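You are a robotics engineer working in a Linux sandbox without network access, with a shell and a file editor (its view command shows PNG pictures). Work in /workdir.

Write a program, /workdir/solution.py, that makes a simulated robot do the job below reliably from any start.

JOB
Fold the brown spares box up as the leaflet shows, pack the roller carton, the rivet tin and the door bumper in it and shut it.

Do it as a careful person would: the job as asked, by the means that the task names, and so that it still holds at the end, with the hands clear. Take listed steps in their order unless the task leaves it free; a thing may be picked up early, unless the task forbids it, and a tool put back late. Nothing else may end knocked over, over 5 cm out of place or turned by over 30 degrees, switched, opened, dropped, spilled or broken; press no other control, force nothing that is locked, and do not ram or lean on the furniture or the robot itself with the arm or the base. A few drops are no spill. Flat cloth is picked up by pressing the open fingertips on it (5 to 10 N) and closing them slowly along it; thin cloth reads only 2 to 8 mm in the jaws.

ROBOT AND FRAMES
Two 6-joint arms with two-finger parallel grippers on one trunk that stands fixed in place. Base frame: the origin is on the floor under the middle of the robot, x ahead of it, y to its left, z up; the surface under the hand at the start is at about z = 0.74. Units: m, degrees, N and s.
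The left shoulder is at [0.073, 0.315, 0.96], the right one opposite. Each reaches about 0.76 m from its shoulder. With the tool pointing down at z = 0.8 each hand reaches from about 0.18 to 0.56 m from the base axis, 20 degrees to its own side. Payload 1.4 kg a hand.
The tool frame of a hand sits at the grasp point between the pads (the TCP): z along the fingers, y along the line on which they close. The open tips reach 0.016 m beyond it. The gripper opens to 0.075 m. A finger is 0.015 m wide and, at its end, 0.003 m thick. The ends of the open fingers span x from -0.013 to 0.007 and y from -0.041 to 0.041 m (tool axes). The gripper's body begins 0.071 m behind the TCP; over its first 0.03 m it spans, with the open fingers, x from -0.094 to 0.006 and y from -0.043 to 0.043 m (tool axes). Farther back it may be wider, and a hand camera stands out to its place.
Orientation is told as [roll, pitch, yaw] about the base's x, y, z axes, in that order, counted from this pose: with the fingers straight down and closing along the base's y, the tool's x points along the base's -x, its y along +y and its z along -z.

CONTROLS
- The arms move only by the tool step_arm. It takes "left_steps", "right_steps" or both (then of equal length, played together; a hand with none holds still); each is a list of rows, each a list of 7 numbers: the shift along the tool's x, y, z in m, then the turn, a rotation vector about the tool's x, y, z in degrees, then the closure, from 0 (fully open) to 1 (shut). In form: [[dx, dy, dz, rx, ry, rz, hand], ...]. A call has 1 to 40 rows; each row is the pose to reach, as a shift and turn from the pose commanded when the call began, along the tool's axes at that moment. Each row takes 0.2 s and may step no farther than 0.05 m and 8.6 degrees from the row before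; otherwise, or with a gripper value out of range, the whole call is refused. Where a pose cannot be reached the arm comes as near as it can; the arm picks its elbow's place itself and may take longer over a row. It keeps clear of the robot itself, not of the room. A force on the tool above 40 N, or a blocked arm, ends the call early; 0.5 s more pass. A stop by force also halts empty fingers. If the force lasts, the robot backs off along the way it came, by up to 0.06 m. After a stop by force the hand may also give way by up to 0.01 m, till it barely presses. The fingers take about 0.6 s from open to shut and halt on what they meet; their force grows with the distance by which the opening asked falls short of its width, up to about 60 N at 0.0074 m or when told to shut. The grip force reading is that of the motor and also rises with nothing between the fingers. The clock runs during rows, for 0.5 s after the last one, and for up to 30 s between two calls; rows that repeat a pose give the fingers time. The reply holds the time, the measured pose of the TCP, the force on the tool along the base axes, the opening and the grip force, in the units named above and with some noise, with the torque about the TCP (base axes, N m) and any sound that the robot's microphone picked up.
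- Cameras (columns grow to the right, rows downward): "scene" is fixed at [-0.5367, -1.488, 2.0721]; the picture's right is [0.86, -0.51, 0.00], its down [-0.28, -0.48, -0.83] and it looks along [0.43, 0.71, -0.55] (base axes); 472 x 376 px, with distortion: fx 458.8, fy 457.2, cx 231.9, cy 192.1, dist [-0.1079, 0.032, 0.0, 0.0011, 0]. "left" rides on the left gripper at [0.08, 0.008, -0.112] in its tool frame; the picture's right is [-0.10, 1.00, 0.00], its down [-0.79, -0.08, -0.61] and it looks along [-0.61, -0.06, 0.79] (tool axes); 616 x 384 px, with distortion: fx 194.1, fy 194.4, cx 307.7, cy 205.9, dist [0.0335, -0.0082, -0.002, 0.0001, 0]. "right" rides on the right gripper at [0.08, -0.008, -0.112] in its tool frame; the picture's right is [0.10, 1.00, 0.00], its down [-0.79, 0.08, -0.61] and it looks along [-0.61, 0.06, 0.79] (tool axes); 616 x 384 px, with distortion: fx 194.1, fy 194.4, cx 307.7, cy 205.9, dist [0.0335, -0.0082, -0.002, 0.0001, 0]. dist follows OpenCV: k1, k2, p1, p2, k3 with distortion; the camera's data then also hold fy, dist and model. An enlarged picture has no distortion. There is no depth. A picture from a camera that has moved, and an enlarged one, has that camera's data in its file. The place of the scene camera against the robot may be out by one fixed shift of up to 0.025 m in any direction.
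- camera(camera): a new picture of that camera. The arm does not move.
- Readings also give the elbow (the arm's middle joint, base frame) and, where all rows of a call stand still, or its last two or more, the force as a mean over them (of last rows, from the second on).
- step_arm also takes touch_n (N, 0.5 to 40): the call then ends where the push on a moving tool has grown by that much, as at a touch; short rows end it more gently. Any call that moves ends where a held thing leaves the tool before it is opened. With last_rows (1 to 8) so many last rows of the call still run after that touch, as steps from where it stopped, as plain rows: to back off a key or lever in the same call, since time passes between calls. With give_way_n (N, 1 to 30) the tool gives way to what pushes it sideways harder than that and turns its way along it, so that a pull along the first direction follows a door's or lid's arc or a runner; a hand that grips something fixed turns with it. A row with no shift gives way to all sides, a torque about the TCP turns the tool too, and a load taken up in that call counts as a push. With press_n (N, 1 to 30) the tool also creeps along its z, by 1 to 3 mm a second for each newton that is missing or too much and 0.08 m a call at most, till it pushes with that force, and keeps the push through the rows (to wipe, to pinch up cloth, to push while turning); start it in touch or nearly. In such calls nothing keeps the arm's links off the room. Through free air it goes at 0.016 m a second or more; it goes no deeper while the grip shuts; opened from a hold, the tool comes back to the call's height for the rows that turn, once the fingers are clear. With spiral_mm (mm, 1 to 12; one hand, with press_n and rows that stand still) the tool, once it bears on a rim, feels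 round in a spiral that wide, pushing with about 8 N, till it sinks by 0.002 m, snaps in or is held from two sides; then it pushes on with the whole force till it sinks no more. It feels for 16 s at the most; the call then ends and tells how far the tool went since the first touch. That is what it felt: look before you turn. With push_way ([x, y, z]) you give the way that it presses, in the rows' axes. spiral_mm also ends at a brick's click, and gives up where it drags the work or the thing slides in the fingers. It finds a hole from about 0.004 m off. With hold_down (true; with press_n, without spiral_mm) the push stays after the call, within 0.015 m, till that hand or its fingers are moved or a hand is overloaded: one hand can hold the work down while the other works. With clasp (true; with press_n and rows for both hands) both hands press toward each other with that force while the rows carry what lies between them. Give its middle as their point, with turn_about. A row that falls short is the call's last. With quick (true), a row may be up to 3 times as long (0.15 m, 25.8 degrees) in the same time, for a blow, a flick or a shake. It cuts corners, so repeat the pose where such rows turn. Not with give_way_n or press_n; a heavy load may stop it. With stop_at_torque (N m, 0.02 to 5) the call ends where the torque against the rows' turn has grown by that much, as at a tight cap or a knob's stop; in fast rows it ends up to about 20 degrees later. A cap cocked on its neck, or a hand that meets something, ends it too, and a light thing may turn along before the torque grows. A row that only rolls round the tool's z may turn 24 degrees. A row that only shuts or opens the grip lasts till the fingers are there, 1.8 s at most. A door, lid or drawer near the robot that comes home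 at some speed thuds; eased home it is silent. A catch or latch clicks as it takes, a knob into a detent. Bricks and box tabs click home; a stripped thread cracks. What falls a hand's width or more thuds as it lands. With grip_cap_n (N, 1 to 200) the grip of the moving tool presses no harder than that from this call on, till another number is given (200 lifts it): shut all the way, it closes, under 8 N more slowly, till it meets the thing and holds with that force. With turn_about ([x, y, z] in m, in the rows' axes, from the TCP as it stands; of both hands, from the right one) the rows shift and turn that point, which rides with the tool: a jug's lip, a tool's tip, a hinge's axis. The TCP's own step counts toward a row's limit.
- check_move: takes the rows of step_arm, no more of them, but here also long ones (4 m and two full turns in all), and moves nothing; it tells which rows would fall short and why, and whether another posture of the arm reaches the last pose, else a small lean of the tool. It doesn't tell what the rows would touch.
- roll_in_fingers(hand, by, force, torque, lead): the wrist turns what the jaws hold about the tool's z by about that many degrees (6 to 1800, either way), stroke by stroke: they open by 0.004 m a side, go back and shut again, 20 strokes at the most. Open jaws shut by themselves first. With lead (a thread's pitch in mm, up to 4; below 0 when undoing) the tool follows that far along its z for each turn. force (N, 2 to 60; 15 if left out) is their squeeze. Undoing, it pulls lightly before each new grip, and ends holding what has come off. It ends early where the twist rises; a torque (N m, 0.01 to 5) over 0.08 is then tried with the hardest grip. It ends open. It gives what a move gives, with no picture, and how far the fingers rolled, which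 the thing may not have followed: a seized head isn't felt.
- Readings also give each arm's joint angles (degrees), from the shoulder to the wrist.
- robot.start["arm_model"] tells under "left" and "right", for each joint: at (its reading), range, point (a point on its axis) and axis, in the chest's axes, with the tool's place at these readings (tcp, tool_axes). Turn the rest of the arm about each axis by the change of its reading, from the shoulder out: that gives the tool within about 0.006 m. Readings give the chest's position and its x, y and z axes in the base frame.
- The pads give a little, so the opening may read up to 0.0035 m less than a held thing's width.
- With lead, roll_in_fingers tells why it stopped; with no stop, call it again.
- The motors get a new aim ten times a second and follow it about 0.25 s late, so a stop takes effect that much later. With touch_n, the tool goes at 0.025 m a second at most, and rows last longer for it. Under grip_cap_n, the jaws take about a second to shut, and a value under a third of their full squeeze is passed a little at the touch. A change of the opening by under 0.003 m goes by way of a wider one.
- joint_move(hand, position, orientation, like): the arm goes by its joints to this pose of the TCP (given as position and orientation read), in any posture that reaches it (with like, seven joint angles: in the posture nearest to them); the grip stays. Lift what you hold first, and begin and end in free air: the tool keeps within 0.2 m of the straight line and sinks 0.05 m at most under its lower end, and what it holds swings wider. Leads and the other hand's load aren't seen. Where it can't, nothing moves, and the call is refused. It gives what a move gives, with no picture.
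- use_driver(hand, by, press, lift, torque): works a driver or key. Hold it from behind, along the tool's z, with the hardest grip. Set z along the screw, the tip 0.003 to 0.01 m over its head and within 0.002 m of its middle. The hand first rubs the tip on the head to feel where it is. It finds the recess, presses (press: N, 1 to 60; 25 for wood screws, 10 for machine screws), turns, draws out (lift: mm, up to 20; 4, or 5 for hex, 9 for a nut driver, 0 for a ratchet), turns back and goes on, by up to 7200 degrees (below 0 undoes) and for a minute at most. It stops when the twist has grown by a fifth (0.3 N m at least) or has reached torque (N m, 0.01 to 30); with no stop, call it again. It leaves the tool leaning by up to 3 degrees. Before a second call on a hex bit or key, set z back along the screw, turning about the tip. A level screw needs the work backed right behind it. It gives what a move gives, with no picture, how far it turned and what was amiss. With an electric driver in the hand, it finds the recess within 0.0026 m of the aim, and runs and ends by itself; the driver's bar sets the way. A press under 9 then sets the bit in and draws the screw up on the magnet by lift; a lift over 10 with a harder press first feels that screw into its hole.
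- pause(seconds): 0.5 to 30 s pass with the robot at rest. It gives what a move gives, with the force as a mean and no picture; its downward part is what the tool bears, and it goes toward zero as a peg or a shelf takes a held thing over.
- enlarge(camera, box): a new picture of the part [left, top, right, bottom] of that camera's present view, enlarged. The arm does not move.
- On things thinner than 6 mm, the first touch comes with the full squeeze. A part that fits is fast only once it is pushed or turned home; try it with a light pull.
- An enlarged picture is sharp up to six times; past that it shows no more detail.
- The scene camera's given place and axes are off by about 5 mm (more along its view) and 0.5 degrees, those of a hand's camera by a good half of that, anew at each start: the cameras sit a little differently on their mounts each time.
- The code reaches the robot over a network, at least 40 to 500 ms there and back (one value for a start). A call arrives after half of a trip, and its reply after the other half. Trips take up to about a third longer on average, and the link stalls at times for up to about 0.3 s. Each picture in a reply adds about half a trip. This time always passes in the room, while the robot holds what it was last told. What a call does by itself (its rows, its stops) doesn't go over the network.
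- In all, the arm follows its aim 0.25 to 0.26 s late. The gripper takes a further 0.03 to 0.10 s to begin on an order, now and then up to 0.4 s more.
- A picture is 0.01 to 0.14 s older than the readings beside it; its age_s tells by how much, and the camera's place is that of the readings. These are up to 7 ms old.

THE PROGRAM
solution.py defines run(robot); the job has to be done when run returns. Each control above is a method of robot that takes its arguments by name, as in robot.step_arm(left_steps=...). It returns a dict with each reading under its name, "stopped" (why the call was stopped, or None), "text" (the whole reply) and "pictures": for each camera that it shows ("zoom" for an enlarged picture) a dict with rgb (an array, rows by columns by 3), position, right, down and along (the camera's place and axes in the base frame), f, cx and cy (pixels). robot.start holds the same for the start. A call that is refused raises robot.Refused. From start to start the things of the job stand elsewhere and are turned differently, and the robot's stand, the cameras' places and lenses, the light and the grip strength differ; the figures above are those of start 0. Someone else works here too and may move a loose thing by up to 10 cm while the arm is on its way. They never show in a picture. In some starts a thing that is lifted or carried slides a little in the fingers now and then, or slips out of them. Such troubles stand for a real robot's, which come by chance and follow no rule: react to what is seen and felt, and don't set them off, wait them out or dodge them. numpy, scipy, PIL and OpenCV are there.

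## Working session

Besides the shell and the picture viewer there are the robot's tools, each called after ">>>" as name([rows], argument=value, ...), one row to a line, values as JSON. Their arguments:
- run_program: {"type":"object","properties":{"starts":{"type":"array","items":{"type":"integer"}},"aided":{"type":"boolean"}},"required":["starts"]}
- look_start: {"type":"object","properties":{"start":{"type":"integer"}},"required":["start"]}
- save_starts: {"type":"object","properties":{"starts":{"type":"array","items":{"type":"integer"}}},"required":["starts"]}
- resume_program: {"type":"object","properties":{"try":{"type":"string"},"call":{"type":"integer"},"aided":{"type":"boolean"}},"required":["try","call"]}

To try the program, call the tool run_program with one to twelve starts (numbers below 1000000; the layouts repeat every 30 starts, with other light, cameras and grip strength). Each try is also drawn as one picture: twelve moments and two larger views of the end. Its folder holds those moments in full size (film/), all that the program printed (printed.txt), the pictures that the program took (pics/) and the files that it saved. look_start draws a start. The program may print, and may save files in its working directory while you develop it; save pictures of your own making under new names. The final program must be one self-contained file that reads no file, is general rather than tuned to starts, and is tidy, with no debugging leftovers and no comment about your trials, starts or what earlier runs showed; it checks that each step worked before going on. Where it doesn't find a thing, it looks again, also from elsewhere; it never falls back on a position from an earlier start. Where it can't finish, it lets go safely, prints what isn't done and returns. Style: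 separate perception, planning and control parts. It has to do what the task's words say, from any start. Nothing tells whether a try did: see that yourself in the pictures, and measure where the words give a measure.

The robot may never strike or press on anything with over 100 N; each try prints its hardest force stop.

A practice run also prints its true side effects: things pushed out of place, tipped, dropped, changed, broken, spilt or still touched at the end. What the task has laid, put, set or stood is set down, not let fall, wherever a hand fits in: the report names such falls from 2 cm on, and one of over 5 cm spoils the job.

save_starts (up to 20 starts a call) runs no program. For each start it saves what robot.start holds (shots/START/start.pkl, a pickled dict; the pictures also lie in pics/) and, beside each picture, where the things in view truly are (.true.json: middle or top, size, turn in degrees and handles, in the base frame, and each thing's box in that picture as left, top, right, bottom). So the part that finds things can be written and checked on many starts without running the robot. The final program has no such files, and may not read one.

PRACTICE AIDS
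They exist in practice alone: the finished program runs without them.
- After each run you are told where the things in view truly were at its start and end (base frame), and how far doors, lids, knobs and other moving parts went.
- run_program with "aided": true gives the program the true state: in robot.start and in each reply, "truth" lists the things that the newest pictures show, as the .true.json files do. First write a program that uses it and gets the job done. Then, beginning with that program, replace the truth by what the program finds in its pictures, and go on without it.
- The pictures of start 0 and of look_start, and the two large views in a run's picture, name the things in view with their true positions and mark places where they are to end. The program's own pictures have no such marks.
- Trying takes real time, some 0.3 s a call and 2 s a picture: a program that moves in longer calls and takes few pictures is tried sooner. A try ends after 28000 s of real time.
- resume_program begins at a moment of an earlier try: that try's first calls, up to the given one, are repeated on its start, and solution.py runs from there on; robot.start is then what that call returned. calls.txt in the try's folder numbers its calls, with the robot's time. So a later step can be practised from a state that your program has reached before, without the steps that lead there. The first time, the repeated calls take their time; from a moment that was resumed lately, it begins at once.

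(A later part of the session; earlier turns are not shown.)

```bash
cd /workdir && cat src/d_moves.py
```

```text
from d_plan import *  # build: drop

# ======================================================================================
# Planning: the moves. Each is a list of phases in the box's frame, and begins with a phase
# of one step in free air. Places are in mm here.
# ======================================================================================

TIP_CORNERS = mm(*[(x, y, 0) for x in (6, -5) for y in (-2, 2)])
WIDTH = {"inner": 49.7, "side": 52.5, "flap": 45.0, "wing": 45.0}


def tip_at(place, turn):
    """The tool's pose with the fingertips over a place and about as low as it."""
    return pose(mm(*place) - turn @ TIP - Z * 0.7 * (TIP_CORNERS @ turn[2]).min(), turn)


def touch_down(at, opening, weight):
    """Steps that land softly on at(0), coming from at(height), and then bear down."""
    return [Step(at(12), opening, speed=0.08), Step(at(6), opening, speed=0.03),
            Step(at(0), opening, speed=0.016), Step(at(0), opening, -3 * Z, 0.016),
            Step(at(0), opening, -weight * Z, 0.04)]


def hold(spot, weight, turn):
    """Bear down on a panel that lies flat."""
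    def at(height):
        return tip_at((*spot, BOARD / MM + height), turn)

    return [[Step(at(70))], touch_down(at, 0.0, weight)]


def pinch(crease, top, along, turn):
    """Lift a flat edge: one finger stands inside the crease, the other one draws the edge up."""
    panel, width = PANELS[crease], WIDTH[crease.strip("+-")]
    inset = 11 if crease == "inner" else 14
    stand = panel.pivot / MM + np.abs(panel.axis) * along - panel.outward * inset + Z * 1.4
    wide, weight = (inset + width + 9) * MM, -20 * Z

    def at(angle, opening=None, height=0):
        span = panel.outward * (inset + width * cos(angle)) + Z * (width * sin(angle) - BOARD / MM)
        span = unit(span) * opening / MM if opening else span
        slope = heading([span @ panel.outward, span[2]])
        return tip_at(stand + span / 2 + Z * height, rot(panel.axis * slope) @ turn)

    lift = touch_down(lambda height: at(0, wide, height), wide, 20) + [Step(at(0), 0, weight, 0.03, dwell=0.8)]
    lift += [Step(at(angle), 0, weight, 0.05, {crease: angle}) for angle in np.linspace(0, top, 8)[1:]]
    leave = [Step(at(top, wide), wide, weight, 0.03, dwell=0.2), Step(at(top, wide, 2), wide, speed=0.08),
             Step(at(top, wide, 20), wide), Step(at(0.3 * top, wide, 50), wide)]
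    return [[Step(at(0, wide, 30), wide)], lift[:-1] + [lift[-1].held_for(2)], leave]


def rest_angle(top):
    """The angle to which a crease springs back after it was held at this one."""
    return 0.63 * (top - 10)


def push_over(crease, start, top, along, force, turn):
    """Fold a panel whose edge is off the table with the shut fingers, and ease it back."""
    panel, width = PANELS[crease], WIDTH[crease.strip("+-")]
    hinge = panel.pivot / MM + np.abs(panel.axis) * along
    finger = heading([-turn[:, 2] @ panel.outward, -turn[2, 2]]) + 10

    def spoke(angle):
        return panel.outward * cos(angle) + Z * sin(angle)

    def at(angle, back=0, up=0):
        face = max(angle, finger)
        place = hinge + width * spoke(angle) - 12 * spoke(face) - 4.4 * spoke(face + 90)
        return tip_at(np.maximum(place, [-np.inf, -np.inf, 0.5]) + panel.outward * back + Z * up, turn)

    def push(angle):
        return (np.interp(angle - start, [0, 25], [0, force]) * spoke(angle + 90)
                - np.interp(angle, [20, 60, 90, 130], [4, 2.5, 1.5, 0]) * spoke(angle))

    rest = max(start, rest_angle(top))
    over = [Step(at(start, 16, 8)), Step(at(start, 16), speed=0.02), Step(at(start), 0, push(start), 0.03)]
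    over += [Step(at(angle), 0, push(angle), 0.06, {crease: angle})
             for angle in np.linspace(start, top, int(abs(top - start) / 8) + 2)[1:]]
    back = [Step(at(angle), 0, push(angle) * share, 0.08, {crease: angle})
            for angle, share in np.linspace((top, 1), (rest, 0), 7)[1:]]
    return [[Step(at(start, 16, 35))], over,
            back + [Step(at(rest, 10, up), angles={crease: rest}) for up in (0, 45)]]


def ear_name(side, end):
    return ("front" if end > 0 else "back") + " ear" + "+-"[side < 0]


def on_ear(side, end, wall, ear, up=0):
    """The place at which an ear is gripped, and the angles of the two creases that carry it."""
    name = ear_name(side, end)
    angles = {name: ear, PANELS[name].parent: wall}
    return apply(fold(angles)[name], mm(side * (119 + up), end * 114, 1.4)) / MM, angles


def twist_ear(side, end, wall, start, top, slack, turn):
    """Take an ear between the fingers and swing it in. The hand begins turned ahead by the slack."""
    def step(wall, ear, opening, up=0):
        place, angles = on_ear(side, end, wall, ear, up)
        turned = rot(Y * side * 10) @ rot(Z * side * end * max(ear, slack)) @ turn
        return Step(tip_at(place, turned), opening * MM, speed=0.08, angles=angles)

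    rest = rest_angle(top) - 2
    swing = [step(np.interp(ear - start, [0, 20], [wall, 80]), ear, 1.5 + 0.6 * max(0, slack - ear))
             for ear in np.linspace(start, top, int(abs(top - start) / 7) + 2)]
    back = [step(80, ear, 1.5) for ear in np.linspace(top, rest, 6)]
    return [[step(wall, start, 45, 50)], [step(wall, start, 45)] + swing + [swing[-1].held_for(5)],
            back + [step(wall, rest, 30).held_for(0.2), step(wall, rest, 30, 50)]]


def bear_on_ear(side, wall, ear, lean_x):
    """Grip a back ear and press it on the floor, which stands its side wall upright."""
    def step(wall, opening, up=0, weight=0, speed=0.08):
        place, angles = on_ear(side, -1, wall, ear)
        turn = rot(Y * side * (86 - wall)) @ attitude(side * (90 - ear), lean_x)
        return Step(tip_at(place + Z * up, turn), opening * MM, -weight * Z, speed, angles)

    return [[step(wall, 30, 50)],
            [step(wall, 30), step(wall, 0).held_for(0.6), step(92, 0, 0, 5, 0.03), step(92, 0, 0, 14, 0.05)],
            [step(92, 0, 0, 2, 0.1), step(92, 30), step(92, 30, 5)], [step(92, 30, 60)]]


# ---- Strokes across the front and back creases. A row holds the place (y, z) of one fingertip,
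# the hand's lean towards +y, its opening and the force (y, z) that it exerts. Strokes run
# along the panels, so their clearances are reckoned as if the box were flat.

FLAT = dict.fromkeys(CREASES, 0.0)


def stroke(rows, finger, leans_x=(0, 0), parts=4, speed=0.05):
    """Steps from the first row on. The finger is 1 for the one towards +y, else -1."""
    rows, steps = np.vstack([np.linspace(a, b, parts + 1)[1:] for a, b in zip(rows, rows[1:])] or rows), []
    for lean_x, (y, z, lean, opening, *push) in zip(np.linspace(*leans_x, len(rows)), rows):
        turn = attitude(0, lean_x, lean)
        place = mm(0, y, z) - turn @ (TIP + Y * finger * opening * MM / 2)
        steps.append(Step(pose(place, turn), opening * MM, (0, *push), speed, FLAT))
    return steps


def outside(panel, distance, **angles):
    """The place (y, z) on a panel's outer face at this distance from its crease."""
    flat = PANELS[panel].pivot * Y + PANELS[panel].outward * distance * MM
    return apply(fold(angles)[panel], flat)[1:] / MM


def on_inner(front, top, inner, distance):
    place = outside("inner", distance, front=front, top=top, inner=inner)
    return place + [2 * max(0, sin(front + top + inner)), 0]


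def roll_front(angles):
    """Raise the front wall, roll the inner wall over it and lever its tabs into their slots."""
    now = np.array([angles["front"], angles["top"], angles["inner"]])

    def on(front, top, inner, distance):
        return on_inner(*np.maximum((front, top, inner), now), distance)

    def leaning_on(top, distance, lean, heel, push):
        place, slope = on(91, top, 26, distance), np.maximum((91, top, 26), now).sum()
        return (*place, lean, (heel - place[0]) / cos(lean), push - 5 * max(sin(slope), 0), 5 * cos(slope))

    def astride(top, inner, *push):
        place = on(91, top, inner, 33)
        span = np.array([77.3 - place[0], place[1] - 25])
        return (*place, heading(span), np.hypot(*span), *push)

    def levering(lean, opening, *push):
        gap = opening + 1.5
        return (77.9 + 29 * sin(lean) - gap * cos(lean), 54 - 29 * cos(lean) - gap * sin(lean),
                -lean, opening, *push)

    upright = [(*on(70, 15, 15, 31), 25, 36, -2, -2), (*on(82, 16, 15, 31), 22, 36, -2, -1),
               leaning_on(28, 32, 15, 90, 0), leaning_on(42, 32, 13, 90, -0.5)]
    if now[0] < 20:
        edge = outside("inner", 50, **angles)
        y, z = edge[0] - 2, max(2.5, edge[1] - 10)
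        entry = [(y + 13, z + 34, 42, 0, 0, 0), (y + 13, z + 6, 42, 0, 0, 0),
                 (y + 13, z, 42, 0, 0, 0), (y, z, 42, 0, -4.5, 0)]
        rising = [(*on(10, 12, 14, 46), 42, 0, -4.5, 1), (*on(30, 15, 15, 44), 38, 0, -3, 0.5),
                  (*on(55, 15, 15, 43), 30, 36, -2, 0)]
    else:
        y, z = on(0, 0, 0, 31)
        entry = [(y + 25, z + 35, 30, 20, 0, 0), (y + 15, z + 8, 30, 20, 0, 0), (y, z, 30, 20, -1, 0)]
        rising = []
    over = [leaning_on(66, 33, 15, 92, -1.5), leaning_on(86, 33, 20, 87, -2.5),
            astride(90, 28, -3.5, -4), astride(90, 44, -3, -5), astride(90, 48, -2, -6)]
    home = [astride(88, 66, -2, -7), levering(8, 18, 0, -9), levering(13, 13, 2, -10),
            levering(16, 11, 3, -10), levering(22, 19, 2, -12)]
    return [stroke(entry[:1], -1),
            stroke(entry[:2], -1, parts=1, speed=0.1) + stroke(entry[1:], -1, parts=1, speed=0.025)
            + stroke(entry[-1:] + rising + upright, -1),
            stroke(upright[-1:] + over, -1, (0, 8)), stroke(over[-1:] + home, -1, (8, -5)),
            stroke(home[-1:] + [(52, 28, -10, 44, 0, 0), (52, 90, 0, 44, 0, 0)], -1, (-5, -5))]


def lift_by_flap(angles):
    """Grip the lid's flap and swing the lid up with it, so that the back wall leaves the table."""
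    def step(back, opening=0, distance=16):
        back = max(back, angles["back"])
        lid = max(min(back, 7), angles["lid"])
        flap = angles["flap"] - np.interp(back, [20, 55], [0, 22])
        turn = rot(X * (90 - back - lid - flap)) @ attitude(0, -10 - back / 4)
        place = mm(-40, *outside("flap", distance, back=back, lid=lid, flap=flap))
        return Step(pose(place - turn @ (TIP - Y * BOARD / 2), turn), opening * MM)

    up = [step(back) for back in range(5, 56, 5)]
    return [[step(0, 30, 70)], [step(0, 30), step(0).held_for(0.8)] + up + [up[-1].held_for(5)],
            up[:4:-1] + [step(28), step(26, 30).held_for(0.4), step(26, 30, 70)]]


def on_lid(back, lid, distance, lean, opening, force=None):
    """A row that pushes the lid from behind, somewhat downward so that the box does not tip."""
    force = force or min(200 / distance, np.interp(lid, [7, 12], [1.7, 9]))
    slope = back + lid
    return (*outside("lid", distance, back=back, lid=lid), lean, opening,
            force * (sin(slope) + 0.35 * cos(slope)), force * (cos(slope) - 0.35 * sin(slope)))


def raise_back(angles):
    """Push the lid from behind until the back wall is upright, and ease it back."""
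    y, z = outside("lid", 70, **angles)
    up = [(y - 80, z - 5, -62, 0, 0, 0), (y, z, -62, 0, 0, 0), on_lid(50, 4, 70, -60, 0),
          on_lid(70, 4, 70, -50, 0), on_lid(90, 6, 70, -45, 0), on_lid(90, 12, 70, -45, 0),
          on_lid(90, 30, 70, -40, 0)]
    y, z = outside("lid", 70, back=47, lid=12)
    down = [up[-1], on_lid(70, 20, 70, -45, 0, 1), (y, z, -50, 0, 0, 0), (y - 25, z, -50, 0, 0, 0)]
    push = stroke(up, 1, (-8, -8), speed=0.07)
    return [stroke(up[:1], 1, (-8, -8)), push + [push[-1].held_for(6)], stroke(down, 1, (-8, -8), speed=0.07)]


def close_lid(angles):
    """The moves of the hand at the front and the hand at the back; their phases match step by step.

    The hand at the back swings the lid down. The other one backs up the front wall, and then
    tucks the flap in behind it.
    """
    def astride(lid, *push, gap=0):
        place = outside("lid", 42, back=90, lid=lid)
        span = place - [-78 - gap, 42]
        return (*place, -heading(span), np.hypot(*span), *push)

    def on_flap(lid, flap, force):
        y, z = outside("flap", 24, back=90, lid=lid, flap=flap)
        return y + 2, z, 45, 0, force * cos(lid + flap), -force * sin(lid + flap) - 0.5

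    def swung(back, lid, *rest):
        return on_lid(max(back, angles["back"]), np.clip(angles["lid"], lid, 60), *rest)

    y, z = outside("lid", 48, **angles)
    slope = angles["back"] + angles["lid"]
    behind = [(y - 25 * sin(slope), z + 3 - 25 * min(cos(slope), 0), -55, 0, 0, 0), (y, z, -55, 0, 0, 0)]
    swing = [swung(70, 20, 47, -48, 15, 1.6), swung(90, 30, 45, -45, 45), swung(90, 50, 43, -42, 50),
             astride(66, 1.5, -4.5, gap=3)]
    tuck = [on_flap(68, 85, 2.2), on_flap(68, 106, 3.6), on_flap(76, 106, 3.6), on_flap(81, 103, 3.4)]
    y, z = tuck[-1][:2]
    front = [[(125, 80, 45, 0, 0, 0)], [(95, 43, 45, 0, 0, 0), (80, 43, 45, 0, 0, 0)],
             [(80, 43, 45, 0, -0.9 * row[4], 0) for row in swing],
             [(125, 55, 50, 0, 0, 0), (120, 115, 50, 0, 0, 0)],
             [on_flap(68, angles["flap"], 0)] + tuck,
             [(y + 15, z + 4, 45, 0, 0, 0), (y + 15, z + 40, 30, 0, 0, 0), (45, z + 40, 25, 0, 0, 0)],
             [(47, 64, 25, 0, 0, -1), (48, 56, 25, 0, 0, -2), (48, 55, 25, 0, -1, -5)],
             [(48, 55, 25, 0, 0, -5)] * 2, [(48, 57, 25, 0, 0, 0), (60, 130, 25, 0, 0, 0)]]
    back = [behind[:1], behind[1:] * 2, swing, [astride(66, 1, -4.5, gap=3)] * 2,
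            [astride(66, 1, -4.5, gap=3), astride(66, 2.2, -4), astride(66, 3.6, -3),
             astride(75, 3.6, -3), astride(81, 3.4, -3)],
            [astride(81, 1.5, -4.5)] * 3, [astride(86, 2, -4), astride(88, 2, -4), astride(88, 3.5, -4)],
            [astride(88, 0, 0), (-70, 120, -25, 60, 0, 0)], [(-70, 120, -25, 60, 0, 0)] * 2]
    return [[stroke(phases[0], finger, (-8, -8))]
            + [stroke(a[-1:] + b, finger, (-8, -8), 5, 0.07) for a, b in zip(phases, phases[1:])]
            for phases, finger in ((front, -1), (back, 1))]


# ---- Carrying things

def grasps(thing):
    """Poses of the tool in a thing's frame, each with the width gripped and how unsure it is."""
    if thing.is_round:
        ways = itertools.product([0], (0, -15, -28, -38, -45), range(0, 360, 15))
    else:
        ways = [*itertools.product([0], (0, -15, 15, -30), (0, 180)),
                *itertools.product([0], (0, -15, -30), (90, 270) * bool(thing.size[0] < 63 * MM)),
                *itertools.product((10, -10, 18, -18), (0, -20), (0, 180))]
    for roll, tilt, azimuth in ways:
        turn = rot(Z * azimuth) @ attitude(0, tilt, roll)
        middle = Z * (thing.size[2] / 2 + 2 * MM)
        width = thing.size[1 - azimuth // 90 % 2]
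        unsure = (0.2 * abs(tilt) + 1.5 * abs(roll)) * MM + 0.3 * (width - thing.size[1])
        yield pose(middle - turn @ mm(-3, 0, 8), turn), width, unsure


def carry(world, thing, goal, grasp, width):
    """Take a thing to the goal, no higher above the table than it has to be."""
    def step(frame, height, opening, speed=0.1, **rest):
        return Step(inverse(world.box) @ pose(Z * height * MM) @ frame @ grasp, opening, speed=speed, **rest)

    def clear(frame, height):
        frame = pose(Z * height * MM) @ frame
        balls = np.vstack([thing.balls(frame), hand_balls(frame @ grasp, width)])
        return min([gap_to_box(world.box, world.angles, balls)]
                   + [other.gaps(balls).min() for other in world.others(thing)]) > 12 * MM

    count = int(np.linalg.norm((goal - thing.frame)[:3, 3]) / 0.03) + 5
    frames = [blend(thing.frame, goal, share) for share in np.linspace(0, 1, count)]
    heights = [next((height for height in (14, 40, 75) if clear(frame, height)), 90) for frame in frames]
    heights = [max(heights[max(k - 1, 0):k + 2]) for k in range(count)]
    wide, ajar = min(width + 26 * MM, FULL_OPENING), min(width + 10 * MM, FULL_OPENING)
    return [[step(thing.frame, max(heights[0], 55), FULL_OPENING)],
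            [step(thing.frame, 25, wide), step(thing.frame, 0, wide, 0.04, dwell=0.2),
             step(thing.frame, 0, 0, dwell=1)],
            [step(thing.frame, 8, 0, 0.04)] + [step(*place, 0) for place in zip(frames, heights)],
            [step(goal, 14, 0, 0.06), step(goal, 0, 0, 0.016), step(goal, 0, 0, 0.016, push=-1.5 * Z, dwell=0.4)],
            [step(goal, 0, 0), step(goal, 0, ajar, dwell=0.6), step(goal, 30, ajar, 0.06), step(goal, 80, ajar)]]


def plan_carry(world, hand, thing, goals, like=None):
    """A roomy way to take a thing to one of the goals. A grasp like the given pose is preferred."""
    def room(tool, opening):
        rooms = Posture.at(world, hand, Step(tool, opening)).rooms(touching=True, handled=thing)
        return min(*rooms.values(), 20 * MM)

    takings, options = [], []
    for grasp, width, unsure in grasps(thing):
        taking = room(thing.frame @ grasp, min(width + 26 * MM, FULL_OPENING))
        unsure += 0 if like is None else 0.1 * MM * difference(like, thing.frame @ grasp)[1]
        takings += [(taking - unsure, grasp, width)] * bool(taking > 0)
    for merit, grasp, width in sorted(takings, key=lambda option: -option[0])[:16]:
        for rank, goal in enumerate(goals):
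            leaving = room(goal @ grasp, width + 10 * MM)
            options += [(merit + leaving - 2 * MM * rank / len(goals), goal, grasp, width)] * bool(leaving > 0)
    options.sort(key=lambda option: -option[0])
    job = Job(hand, lambda option: carry(world, thing, *option[1:]), options[:20], thing)
    return choose_moves(world, job, wanted=3 * MM)[0]


WORK_ZONE = mm([(-178, -335, 0), (178, 140, 50)], [(-100, 0, 0), (100, 196, 50)], [(-25, -400, 0), (55, 240, 50)])


def work_zone_gaps(start, goal, balls):
    """To all that the box sweeps on its way to the goal, and to the room for folding it there."""
    swept = [(blend(start, goal, share), block) for share in np.linspace(0, 1, 5) for block in PANEL_BLOCKS]
    flat = balls * [1, 1, 0, 1] + [0, 0, TABLE_Z, 0]
    return np.min([gaps_to_block(carried(inverse(frame), flat), block)
                   for frame, block in swept + [(goal, block) for block in WORK_ZONE]], 0)


def from_left_arm(frame):
    return np.linalg.norm(frame[:2, 3] - ARM_BASE["left"][:2])


def parking_places(world, thing, workplace):
    """Places for a thing near the left hand and out of the way, the roomiest first."""
    room = world.room
    frames = [pose([x, y, TABLE_Z], rot(Z * yaw)) for x in np.arange(0.27, 0.62, 0.015)
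              for y in np.arange(0.1, 0.45, 0.015) for yaw in (0, 90)]
    balls = np.array([thing.balls(frame) for frame in frames])
    flat = balls.reshape(-1, 4)
    gaps = [work_zone_gaps(world.box, workplace, flat), room.gaps(flat) - 50 * MM,
            np.minimum(flat[:, 0] - room.near, room.left - flat[:, 1]) - 5 * MM]
    gaps += [other.gaps(flat) - 15 * MM for other in world.others(thing)]
    reach = np.array([from_left_arm(frame) for frame in frames])
    merits = np.minimum(np.min(gaps, 0).reshape(balls.shape[:2]).min(1), 30 * MM) - 0.6 * (reach - 0.36) ** 2 - (reach > 0.53)
    return [frames[k] @ pose(rotation=rot(Z * yaw)) for k in np.argsort(-merits)[:3]
            for yaw in (range(0, 360, 60) if thing.is_round else (0, 180))]


def handover_places(world):
    """A place on the flat blank that both hands reach."""
    spot = np.clip(apply(inverse(world.box), [0.35, 0, 0]), mm(-50, -220, 2.8), mm(50, 130, 2.8))
    return [world.box @ pose(spot, rot(Z * yaw)) for yaw in (0, 180, 45, 225, 90, 270)]


def packing_places(world, thing):
    return [world.box @ pose(thing.slot, rot(Z * yaw)) for yaw in range(0, 360, 15 if thing.is_round else 180)]
```

```bash
cd /workdir && cat src/f_task.py
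```

```text
from e_control import *  # build: drop
from contextlib import suppress
from functools import partial

# ======================================================================================
# The task: looking around
# ======================================================================================

# Places and attitudes from which the left hand looks; the right one uses their mirror images.
HIGH_LOOKS = [((0.31, 0.33, 1.0), (10, 12, 0)), ((0.34, 0.17, 0.99), (-50, 0, 0))]
FURTHER_LOOKS = [((0.42, 0.45, 0.98), (40, 0, 0)), ((0.45, 0.2, 0.98), (0, 0, 0)),
                 ((0.3, 0.25, 0.98), (60, 10, 0))]
LOW_LOOKS = [((0.33, 0.1, 0.93), (0, 0, 0)), ((0.36, 0.07, 0.86), (-90, 0, 15)),
             ((0.42, 0.02, 0.85), (-130, 0, 15)), ((0.33, -0.03, 0.83), (-20, -20, 20)),
             ((0.28, 0.07, 0.81), (-60, 5, 0))]


class Scout:
    """Takes the pictures that keep the world up to date."""

    def __init__(self, rig):
        self.rig, self.world = rig, rig.world

    def _views_from(self, looks, hands=HANDS):
        """Pictures from those of the looks for which there is room."""
        def job(hand, place, liked):
            side = np.sign(ARM_BASE[hand][1])
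            there = inverse(self.world.box) @ pose(np.multiply(place, [1, side, 1]))
            return Job(hand, lambda turn: [[Step(there @ pose(rotation=turn), FULL_OPENING)]],
                       attitudes(np.multiply(liked, [side, 1, side])))

        for look in looks:
            with suppress(Trouble):
                self.rig.get_ready(*(job(hand, *look) for hand in hands))
                yield from [self.rig.view(hand) for hand in hands]

    def get_bearings(self):
        """Find the cameras' mounts, the blank, the table, the arms' errors and the things."""
        world, rig = self.world, self.rig
        views = [rig.view(hand, rig.robot.start) for hand in HANDS]
        told = {view.hand: inverse(rig.arms[view.hand].reading) @ view.told for view in views}
        views += self._views_from(HIGH_LOOKS)
        for hand in HANDS:
            mounts = [find_mount(view, told[hand]) for view in views if view.hand == hand]
            world.mount[hand] = max(mounts, key=lambda mount: mount[1])[0]
        if not fit_blank(world, views):
            views += self._views_from(FURTHER_LOOKS)
            if not fit_blank(world, views):
                raise Trouble("the flat box is not in sight")
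        world.room = Room(world, views)
        self._note_things(views, world.things)
        for hand in HANDS:
            for view in self._views_from(LOW_LOOKS, [hand]):
                world.observe(view)
        world.room = Room(world, views)
        self.survey()

    def _note_things(self, views, things):
        """Take each thing's place from its best sighting. Gives those that were not seen."""
        canvases, unseen = [self.world.canvas(view) for view in views], []
        for thing in things:
            seen = [sighting for canvas in canvases for sighting in sightings(self.world, canvas, thing)]
            if seen:
                best = max(seen, key=lambda sighting: sighting.merit)
                thing.frame, thing.size = best.frame, best.size
                self.rig.robot.sighted(thing, best)  # build: drop
            else:
                unseen.append(thing)
        return unseen

    def survey(self, *creases):
        """Look for the box and all things from above."""
        views = list(self._views_from(HIGH_LOOKS))
        if not fit_box(self.world, views[::-1], creases, spread=0.07):
            raise Trouble("the box cannot be made out")
        unseen = self._note_things(views, [thing for thing in self.world.things if not thing.packed])
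        for look in FURTHER_LOOKS:
            unseen = unseen and self._note_things(list(self._views_from([look])), unseen)
        for thing in unseen:
            thing.frame = None

    def inspect(self, *creases):
        """See where the box lies and how these creases stand."""
        if not fit_box(self.world, [self.rig.view(hand) for hand in HANDS], creases):
            self.survey(*creases)

    def aim(self, hand):
        """Just before a touch: see exactly how the box lies against this hand."""
        self.world.loosen_box(0.5 * MM, 0.2)
        agreeing = self.world.observe(self.rig.view(hand))
        if agreeing is not None and agreeing < 0.45:
            raise Trouble("the box is not as it was")

    def aim_at(self, hand, thing):
        """Just before a grasp: see exactly where the thing lies."""
        view = self.rig.view(hand)
        self.world.observe(view)
        if self._note_things([view], [thing]):
            raise Trouble(f"the {thing.name} is not where it was")


# ======================================================================================
# The task: moving and packing things
# ======================================================================================


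class Worker:
    """Tries a piece of work until the pictures show it done."""

    def __init__(self, scout):
        self.scout, self.rig, self.world = scout, scout.rig, scout.world
        self.left, self.right = self.rig.arms.values()

    def insist(self, what, attempt, done, creases=(), tries=4):
        for _ in range(tries):
            if done():
                return
            try:
                self.rig.robot.mark(what)  # build: drop
                attempt()
            except Trouble as trouble:
                print(f"{what}: {trouble}")
                self.rig.let_go()
                self.scout.survey(*creases)
        if not done():
            raise Trouble(f"{what} did not work")

    def workplace(self, y):
        return pose([min(0.38, self.world.room.foot - 0.18), y, TABLE_Z])


TRAY_Y, LID_Y = -0.025, 0.075


class Packer(Worker):

    def make_room(self):
        """Set each thing down near the left hand and out of the way of the folding."""
        workplace = self.workplace(TRAY_Y)

        def aside(thing):
            return (thing.frame is not None and from_left_arm(thing.frame) < 0.55
                    and work_zone_gaps(self.world.box, workplace, thing.balls(thing.frame)).min() > 4 * MM)

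        def set_aside(thing):
            self._move(thing, lambda: [("left", parking_places(self.world, thing, workplace)),
                                       ("right", handover_places(self.world))])

        for thing in self.world.things:
            self.insist(f"moving the {thing.name} aside", partial(set_aside, thing), partial(aside, thing), tries=7)

    def pack(self, thing):
        def ways():
            slots = packing_places(self.world, thing)
            return [("left", slots), ("left", parking_places(self.world, thing, self.world.box)),
                    ("right", slots)]

        def packed():
            thing.packed = thing.frame is not None and thing.in_slot(self.world.box)
            return thing.packed

        self.insist(f"packing the {thing.name}", lambda: self._move(thing, ways), packed, tries=7)

    def _move(self, thing, ways):
        """Take a thing away in the first of the ways (hand, goals) for which there is room."""
        if thing.frame is None:
            raise Trouble("it is not in sight")
        for number, (hand, goals) in enumerate(ways()):
            try:
                move = plan_carry(self.world, hand, thing, goals)
            except Trouble:
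                continue
            self.rig.arms[hand].squeeze = 25
            for _ in range(4):
                self.rig.stand_by(**{hand: move})
                before = move[0][0].within(self.world.box).tool
                self.scout.aim_at(hand, thing)
                move = plan_carry(self.world, hand, thing, ways()[number][1], like=before)
                shift, turn = difference(before, self.world.box @ move[0][0].tool)
                if shift < 12 * MM and turn < 15:
                    return self._carry(hand, thing, move)
        raise Trouble("no hand can take it")

    def _carry(self, hand, thing, move):
        above, take, across, lower, leave = move
        arm, rig = self.rig.arms[hand], self.rig
        rig.follow(**{hand: above + take}).play(carrying=True)
        if np.abs(thing.size[:2] - 2 * MM - arm.opening).min() > 6 * MM:
            raise Trouble("the grip missed")
        try:
            rig.follow(**{hand: across + lower}).play(carrying=True)
        except Trouble:
            if arm.opening > 15 * MM:
                rig.set_down(arm)
            raise
        rig.follow(**{hand: leave}).play()
        self.scout.aim_at(hand, thing)


# ======================================================================================
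# The task: folding and shutting the box
# ======================================================================================


class Edge:
    """How an outer panel is folded: pinched up by one hand, then pushed over while the other holds."""

    def __init__(self, hand, pinch, push, holder, enough):
        self.hand, self.pinch, self.push, self.holder, self.enough = hand, pinch, push, holder, enough


# pinch: attitude, angle, place along the crease; push: the same and the force; holder: attitude, spot
EDGES = {
    "inner": Edge("left", ((0, -3, 0), 44, 0), None, None, None),
    "side-": Edge("left", ((-90, 0, 10), 30, 30), ((-90, 12, 25), 140, 15, 3.6), ((10, 0, -15), (30, -55)), 73),
    "side+": Edge("right", ((90, 0, -8), 29, -30), ((75, -8, -25), 140, -15, 3.6), ((50, -5, 5), (-30, 65)), 73),
    "wing+": Edge("right", ((90, 0, -8), 32, -16), ((60, 0, -30), 154, -25, 3.2), ((-90, -15, 25), (-20, -145)), 85),
    "wing-": Edge("right", ((90, 0, -10), 32, -16), ((70, 12, -35), 154, -25, 3.2), ((0, 0, 15), (20, -145)), 85),
    "flap": Edge("right", ((0, -3, 0), 34, 0), ((0, -5, -42), 118, 0, 4.2), ((0, -15, 15), (0, -170)), 58),
}
FRONT, BACK = ("front", "top", "inner"), ("back", "lid", "flap")


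class Folder(Worker):

    def __init__(self, scout, packer):
        super().__init__(scout)
        self.packer, self.pinched = packer, set()

    def _begin(self, *jobs):
        moves = self.rig.get_ready(*jobs)
        for job in jobs:
            self.scout.aim(job.hand)
        return moves

    def _holder(self, worker, liked, spot, weight=18):
        return Job(other_hand(worker), partial(hold, spot, weight), attitudes(liked))

    def bring_box(self, y):
        """Slide the box to where the hands reach it best."""
        goal = self.workplace(y)

        def there():
            shift, turn = difference(self.world.box, goal)
            return shift < 12 * MM and turn < 4

        def drag():
            if y == TRAY_Y:
                self.packer.make_room()
            flat = self.world.angles["side+"] < 30
            moves = self._begin(self._holder("right", (-60, -10, 15), (0, 95 if flat else 0), 7),
                                self._holder("left", (40, -10, -10), (0, -195), 7))
            self.rig.follow(left=moves[0][1], right=moves[1][1]).play()
            self.rig.slide(self.world.box, goal)
            for arm in (self.left, self.right):
                arm.line(arm.tool).lift(0.07)
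            self.rig.play()
            self.scout.inspect()

        self.insist("sliding the box", drag, there)

    def pinch_up(self, crease, y):
        edge = EDGES[crease]
        arm, (liked, top, along) = self.rig.arms[edge.hand], edge.pinch

        def attempt():
            self.bring_box(y)
            arm.squeeze = 14
            (_, lift, leave), = self._begin(Job(edge.hand, partial(pinch, crease, top, along), attitudes(liked)))
            self.rig.follow(**{edge.hand: lift}).play()
            caught = arm.opening > 40 * MM
            self.rig.follow(**{edge.hand: leave}).play()
            if caught:
                self.pinched.add(crease)
                for name in ("top", "inner") if crease == "inner" else (crease,):
                    self.world.expect(name, 7 if crease == "inner" else 12, 4)
                self.scout.aim(edge.hand)

        self.insist(f"lifting the edge of the {crease}", attempt, lambda: crease in self.pinched, [crease])

    def fold_over(self, crease, y):
        edge = EDGES[crease]
        arm, holder = self.rig.arms[edge.hand], self.rig.arms[other_hand(edge.hand)]
        liked, top, along, force = edge.push

        def attempt():
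            self.pinch_up(crease, y)
            self.bring_box(y)
            pushing_over = partial(push_over, crease, self.world.angles[crease], top, along, force)
            (_, press), (_, over, back) = self._begin(self._holder(edge.hand, *edge.holder),
                                                      Job(edge.hand, pushing_over, attitudes(liked, (20, 16, 10))))
            self.rig.follow(**{holder.hand: press}).play()
            self.rig.follow(**{edge.hand: over})
            holder.brace(arm.wait(5), 18)
            self.rig.play()
            for seconds in (1.5, 4):
                arm.catch_up().wait(round(seconds / ROW))
                self.rig.play()
            self.rig.follow(**{edge.hand: back})
            holder.brace(arm, 18).lift(0.07)
            self.rig.play()
            self.world.expect(crease, rest_angle(top), 3)
            self.scout.inspect(crease)
            if self.world.angles[crease] < 8:
                self.pinched.discard(crease)

        self.insist(f"folding the {crease}", attempt, lambda: self.world.angles[crease] > edge.enough, [crease])

    def fold_ear(self, side, end):
        crease, hand = ear_name(side, end), HANDS[end < 0]
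        top, enough = (135, 70) if end > 0 else (152, 82)

        def attempt():
            self.bring_box(TRAY_Y)
            angles, holder = self.world.angles, self.rig.arms[other_hand(hand)]
            self.rig.arms[hand].squeeze = 200
            twist = partial(twist_ear, side, end, angles[PANELS[crease].parent], angles[crease], top, 30 * (side < 0))
            (_, press), (_, swing, back) = self._begin(
                self._holder(hand, (10 * end, -10, -15 * end), (0, -165 if end > 0 else 100)),
                Job(hand, twist, attitudes((-90 * side * end, 0, 13 * end), (0, 0, 12))))
            self.rig.follow(**{holder.hand: press}).play()
            self.rig.follow(**{hand: swing + back}).play()
            holder.lift(0.07)
            self.rig.play()
            self.world.expect(crease, rest_angle(top), 3)
            self.world.expect(PANELS[crease].parent, 80, 3)
            self.scout.inspect(crease)

        self.insist(f"folding the {crease}", attempt, lambda: self.world.angles[crease] > enough, [crease])

    def lock_front(self):
        """Raise the front wall and lock the inner wall in its slots."""
        rig, left, right = self.rig, self.left, self.right

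        def bearing(side, meanwhile):
            ear, angles = ear_name(side, -1), self.world.angles
            move_for = partial(bear_on_ear, side, angles[PANELS[ear].parent], angles[ear])
            return choose_moves(self.world, Job("right", move_for, (-8, -4, -12, 0, -16, 4, 8)),
                                Job("left", list, [[meanwhile]]))[0]

        def attempt():
            self.bring_box(TRAY_Y)
            left.squeeze = right.squeeze = 200
            floor, front = hold((-10, -35), 16, attitude(0, -12, -22)), roll_front(self.world.angles)
            far, near = bearing(1, front[1][-1:]), bearing(-1, front[2])
            rig.stand_by(right=floor, left=front)
            for hand in HANDS:
                self.scout.aim(hand)
            rig.follow(right=floor[1]).play()
            rig.follow(left=front[1])
            right.brace(left, 16)
            rig.play()
            right.lift(0.07, [0, -0.2, 1])
            rig.follow(right=far[0] + far[1] + far[2] + near[1]).play()
            rig.follow(left=front[2])
            right.brace(left, 14)
            rig.play()
            rig.follow(right=near[2] + near[3] + [Step(tip_at((-40, -170, 110), attitude(40, -8, -15)))]).play()
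            rig.follow(left=front[3]).play()
            rig.follow(left=front[4]).play()
            for crease, angle in zip(FRONT + ("side+", "side-", "front ear+", "front ear-"), (90, 80, 99, 88, 88, 90, 90)):
                self.world.expect(crease, angle, 3)
            self.scout.inspect(*FRONT)

        def locked():
            angles = self.world.angles
            return angles["front"] > 80 and angles["top"] + angles["inner"] > 155

        self.insist("locking the front wall", attempt, locked, FRONT)

    def raise_back(self):
        def attempt():
            angles = self.world.angles
            low = angles["back"] < 14
            if low:
                self.bring_box(LID_Y)
            self.right.squeeze = 20
            floor = hold((0, 5), 13, attitude(0, -10, 33))
            _, up, down = back = lift_by_flap(angles) if low else raise_back(angles)
            self.rig.stand_by(left=floor, right=back)
            for hand in HANDS:
                self.scout.aim(hand)
            self.rig.follow(left=floor[1]).play()
            self.rig.follow(right=up + down)
            self.left.brace(self.right, 13).lift(0.08)
            self.rig.play()
            for crease, angle in zip(BACK, (20, 2, angles["flap"]) if low else (46, 11, angles["flap"])):
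                self.world.expect(crease, angle, 3)
            self.scout.inspect("back", "lid")

        self.insist("raising the back wall", attempt, lambda: self.world.angles["back"] > 36, BACK, tries=6)

    def shut(self):
        def attempt():
            front, back = close_lid(self.world.angles)
            self.left.squeeze = 200
            self.rig.stand_by(left=front, right=back)
            for hand in HANDS:
                self.scout.aim(hand)
            for phase in range(1, len(front)):
                self.rig.follow(left=front[phase], right=back[phase])
                self.left.wait(40 * (phase == 6))
                self.rig.play()
            for crease in BACK + ("wing+", "wing-"):
                self.world.expect(crease, 90, 2)
            self.scout.inspect(*BACK)

        def is_shut():
            angles = self.world.angles
            return angles["back"] > 80 and angles["back"] + angles["lid"] > 174

        self.insist("shutting the lid", attempt, is_shut, BACK)


def stages(rig):
    """The pieces of the job in their order, each with its name."""
    scout = Scout(rig)
    packer = Packer(scout)
    folder = Folder(scout, packer)
    return [
        ("find the box", scout.get_bearings),
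        ("clear room for folding", packer.make_room),
        *[("lift the edges", partial(folder.pinch_up, crease, TRAY_Y)) for crease in ("inner", "side-", "side+")],
        *[("fold the sides", partial(folder.fold_over, crease, TRAY_Y)) for crease in ("side+", "side-")],
        *[("fold the ears", partial(folder.fold_ear, side, end)) for end in (-1, 1) for side in (1, -1)],
        ("lock the front wall", folder.lock_front),
        *[("fold the lid's wings and flap", partial(fold, crease, LID_Y))
          for fold in (folder.pinch_up, folder.fold_over) for crease in ("wing+", "wing-", "flap")],
        ("raise the back wall", folder.raise_back),
        *[(f"pack the {thing.name}", partial(packer.pack, thing)) for thing in rig.world.things],
        ("shut the box", folder.shut),
    ]


def run(robot):
    rig = Rig(robot, World(things_to_pack()))
    left_to_do = stages(rig)
    try:
        while left_to_do:
            left_to_do[0][1]()
            left_to_do.pop(0)
        print("The box is folded, packed and shut.")
    except Trouble as trouble:
        print(f"Stopped: {trouble}. Not done: {', '.join(dict(left_to_do))}.")
        rig.let_go()
    with suppress(Trouble):
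        rig.stand_by()
```

```bash
cd /workdir && cat src/e_control.py
```

```text
from d_moves import *  # build: drop
import re
from contextlib import suppress

# ======================================================================================
# Control
# ======================================================================================

ROW = 0.2
CUT_SHORT = r".*(?:out of reach|commanded pose is now).*"


class Arm:
    """Turns true tool poses into rows for one arm, and keeps track of what it was told."""

    def __init__(self, hand, world, reading):
        self.hand, self.world = hand, world
        self.queue = []
        self.closure = 0.0
        self.squeeze = self.told_squeeze = 200
        self.read(reading)
        self.restart()

    def read(self, reading):
        turn = Rotation.from_euler("xyz", reading[self.hand + "_orientation"], degrees=True)
        self.reading = pose(reading[self.hand + "_position"], turn.as_matrix() @ DOWN)
        self.joints = backward(self.hand, self.reading)
        self.opening = reading[self.hand + "_opening"]
        self.force = np.array(reading[self.hand + "_wrist_force"])

    def restart(self):
        """Take up the command from where the arm stands."""
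        self.told, self.aim_joints, self.lead = self.reading, self.joints, np.zeros(6)
        self.push = np.zeros(3)
        self.queue.clear()

    @property
    def strain(self):
        """How far a load holds each joint off its aim."""
        return backward(self.hand, self.told) - self.lead * JOINT_FRICTION - self.joints

    @property
    def links(self):
        """The joint angles behind the gears, which give under a load."""
        return self.joints - self.strain * GEAR_GIVE

    @property
    def exerted(self):
        softness = tip_jacobian(self.hand, self.joints) / JOINT_STIFFNESS[:, None]
        return np.linalg.lstsq(softness, self.strain, rcond=None)[0]

    @property
    def tool(self):
        return self.world.tool(self.hand, self.links)

    @property
    def aim(self):
        return self.world.tool(self.hand, self.aim_joints)

    def _add(self, joints):
        if joint_margin(joints) < -3:
            raise Trouble(f"the {self.hand} arm cannot reach that far")
        self.lead = np.clip(self.lead + (joints - self.aim_joints) / 0.12, -1, 1)
        self.aim_joints = joints
        led = pushing(self.hand, joints, self.push) + self.lead * JOINT_FRICTION
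        led = np.clip(led, *(JOINT_LIMITS + [0.5, -0.5]).T)
        last, target = self.queue[-1][0] if self.queue else self.told, forward(self.hand, led)
        count = self._rows(last, target, 0.048, 8.3)
        self.queue += [(blend(last, target, (i + 1) / count), self.closure, self.push)
                       for i in range(count)]

    @staticmethod
    def _rows(a, b, shift, turn):
        change = inverse(a) @ b
        return max(1, int(np.ceil(max(np.linalg.norm(change[:3, 3]) / shift,
                                      np.linalg.norm(rotvec(change)) / turn))))

    def line(self, tool, speed=0.15, push=(0, 0, 0)):
        """Go straight to a pose; push is the force that the tips are to exert there."""
        start, old, new = self.aim, self.push, np.asarray(push, float)
        count = self._rows(start, pose((new - old) * 2 * MM) @ tool, speed * ROW, 7.0)
        for i in range(count):
            self.push = old + (new - old) * (i + 1) / count
            self._add(self.world.joints_for(self.hand, blend(start, tool, (i + 1) / count)))
        return self

    def swing(self, joints):
        """Go by the joints, through free air."""
        start = self.aim_joints
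        count = int(np.abs(joints - start).max() / 7) + 1
        for i in range(count):
            self._add(start + (joints - start) * (i + 1) / count)
        return self

    def follow(self, steps):
        for step in steps:
            self.open(step.opening).line(step.tool, step.speed, step.push).wait(round(step.dwell / ROW))
        return self

    def lift(self, height, way=Z):
        """Stop pushing, then draw back."""
        return self.line(self.aim, 0.1).line(pose(unit(way) * height) @ self.aim, 0.1)

    def catch_up(self):
        """Push a little more or less, so that the fingertips get to where they are meant to be."""
        way = unit(self.push)
        lag = (apply(self.aim, TIP) - apply(self.tool, TIP)) @ way
        return self.line(self.aim, 0.03, self.push + way * np.clip(250 * lag, -1, 1))

    def brace(self, worker, weight):
        """Keep bearing down, and meet the other hand's queued sideways push row by row."""
        for _, _, push in worker.queue[len(self.queue):]:
            self.push = np.append(-0.3 * push[:2], -weight)
            self._add(self.aim_joints)
        return self

    def wait(self, rows=1):
        for _ in range(rows):
            self._add(self.aim_joints)
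        return self

    def open(self, width):
        self.closure = float(np.clip(1 - width / FULL_OPENING, 0, 1))
        return self

    def rows(self, count):
        """The next rows of the queue; the last one is repeated if there are too few."""
        self.queue += self.queue[-1:] * (count - len(self.queue))
        changes = [(inverse(self.told) @ target, closure) for target, closure, _ in self.queue[:count]]
        return [[*map(float, change[:3, 3]), *map(float, rotvec(change)), closure]
                for change, closure in changes]

    def played(self, count):
        self.told, self.queue = self.queue[count - 1][0], self.queue[count:]


class Rig:
    """The robot: plays what the arms have queued and takes pictures."""

    def __init__(self, robot, world):
        self.robot, self.world = robot, world
        self.arms = {hand: Arm(hand, world, robot.start) for hand in HANDS}
        self.text = ""

    def follow(self, **steps):
        """Queue steps in the box's frame. Two hands keep in step with each other."""
        for pair in zip(*steps.values()):
            arms = [self.arms[hand].follow([step.within(self.world.box)]) for hand, step in zip(steps, pair)]
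            for arm in arms:
                arm.wait(max(len(other.queue) for other in arms) - len(arm.queue))
        return self

    def play(self, carrying=False):
        self.text = ""
        while any(arm.queue for arm in self.arms.values()):
            busy = [arm for arm in self.arms.values() if arm.queue]
            count = min(40, max(len(arm.queue) for arm in busy))
            arguments = {arm.hand + "_steps": arm.rows(count) for arm in busy}
            if len(busy) == 1 and busy[0].squeeze != busy[0].told_squeeze:
                arguments["grip_cap_n"] = busy[0].told_squeeze = busy[0].squeeze
            reply = self._call("step_arm", **arguments)
            why = reply["stopped"] or "".join(re.findall(CUT_SHORT, reply["text"]))
            if why and (carrying or "left the tool" not in why):
                for arm in self.arms.values():
                    arm.restart()
                raise Trouble(f"a move was cut short ({why})")
            for arm in busy:
                arm.played(min(map(int, re.findall(r"row (\d+)", why) + [count])))
            if why:
                print("   resumed after", why)  # build: drop
                for arm in sorted(self.arms.values(), key=lambda arm: arm.push[2]):
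                    self.retell(arm)

    def retell(self, arm):
        """Make sure that the arm's command is the one on record."""
        turn = Rotation.from_matrix(arm.told[:3, :3] @ DOWN).as_euler("xyz", degrees=True)
        self._call("joint_move", hand=arm.hand, position=arm.told[:3, 3].tolist(),
                   orientation=turn.tolist())

    def _call(self, control, **arguments):
        try:
            reply = getattr(self.robot, control)(**arguments)
        except self.robot.Refused as refusal:
            raise Trouble(f"{control} was refused ({refusal})") from refusal
        self.text += reply["text"]
        for arm in self.arms.values():
            arm.read(reply)
        return reply

    def travel(self, **steps):
        """Take one hand or both through free air to the poses of these steps."""
        goals = [(hand, self.world.joints_for(hand, step.tool), step.opening)
                 for hand, step in steps.items()]
        orders = list(itertools.permutations(goals))
        if len(goals) == 2:
            orders += [((b[0], REST[b[0]], b[2]), a, b) for a, b in orders]
        for order in orders:
            ways = self._ways(order)
            if ways:
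                for (hand, goal, opening), way in zip(order, ways):
                    arm = self.arms[hand]
                    if np.abs(goal - arm.aim_joints).max() > 0.5 or abs(opening - arm.opening) > 3 * MM:
                        for joints in way:
                            arm.open(opening).swing(joints)
                        self.play()
                return
        raise Trouble("there is no free way for the hands")

    def _ways(self, order):
        state = {hand: (arm.aim_joints, arm.opening, arm.push) for hand, arm in self.arms.items()}
        ways = []
        for hand, goal, opening in order:
            start, width, _ = state.pop(hand)
            (other, stance), = state.items()
            last = len(ways) == len(order) - 1
            ways.append(find_way(self.world, hand, start, goal, max(width, opening),
                                 Posture(self.world, other, *stance), -4 * MM if last else 12 * MM))
            if ways[-1] is None:
                return None
            state[hand] = (goal, opening, np.zeros(3))
        return ways

    def stand_by(self, **moves):
        """Take the hands to the beginnings of these moves, and out of the way if they have none."""
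        self.travel(**{hand: moves[hand][0][0].within(self.world.box) if hand in moves
                       else Step(self.world.tool(hand, REST[hand]), FULL_OPENING)
                       for hand in sorted(HANDS, key=moves.__contains__)})

    def get_ready(self, *jobs):
        moves = choose_moves(self.world, *jobs)
        self.stand_by(**{job.hand: move for job, move in zip(jobs, moves)})
        return moves

    def slide(self, start, goal):
        """With both hands bearing down on the box, slide it over the table."""
        def tips():
            return [apply(arm.tool, TIP) * [1, 1, 0] for arm in self.arms.values()]

        def span(a, b):
            return pose((a + b) / 2, rot(Z * heading(b - a)))

        held = {arm: inverse(start) @ arm.aim for arm in self.arms.values()}
        grip, aim, box = inverse(span(*tips())) @ start, start, start
        for _ in range(3):
            last, aim = aim, goal @ inverse(box) @ aim
            shift, turn = difference(last, aim)
            for share in np.linspace(0, 1, int(max(shift / (7 * MM), turn / 2)) + 2)[1:]:
                for arm, tool in held.items():
                    arm.line(blend(last, aim, share) @ tool, push=arm.push)
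            self.play()
            box = span(*tips()) @ grip
            self.world.place_box(box)
            if difference(box, goal)[0] < 3 * MM:
                break

    def set_down(self, arm):
        """Lower what a hand holds until it rests on something."""
        with suppress(Trouble):
            while arm.opening > 15 * MM and arm.aim[2, 3] > TABLE_Z + 20 * MM and arm.exerted[2] > -4:
                arm.line(pose(-8 * MM * Z) @ arm.aim, 0.02)
                self.play(carrying=True)

    def let_go(self):
        """Open the fingers a little and draw the hands back from whatever they touch."""
        for arm in sorted(self.arms.values(), key=lambda arm: -arm.tool[2, 3]):
            for way in (Z - arm.tool[:3, 2], Z, -arm.tool[:3, 2]):
                with suppress(Trouble):
                    arm.queue.clear()
                    if arm.tool[2, 3] < TABLE_Z + 0.2:
                        arm.open(arm.opening + 15 * MM).line(arm.aim).wait(4).lift(0.08, way)
                        self.play()
                    break

    def view(self, hand, reply=None):
        picture = (reply or self.robot.camera(camera=hand))["pictures"][hand]
        return View(picture, hand, {arm.hand: (arm.links, arm.opening) for arm in self.arms.values()})
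```

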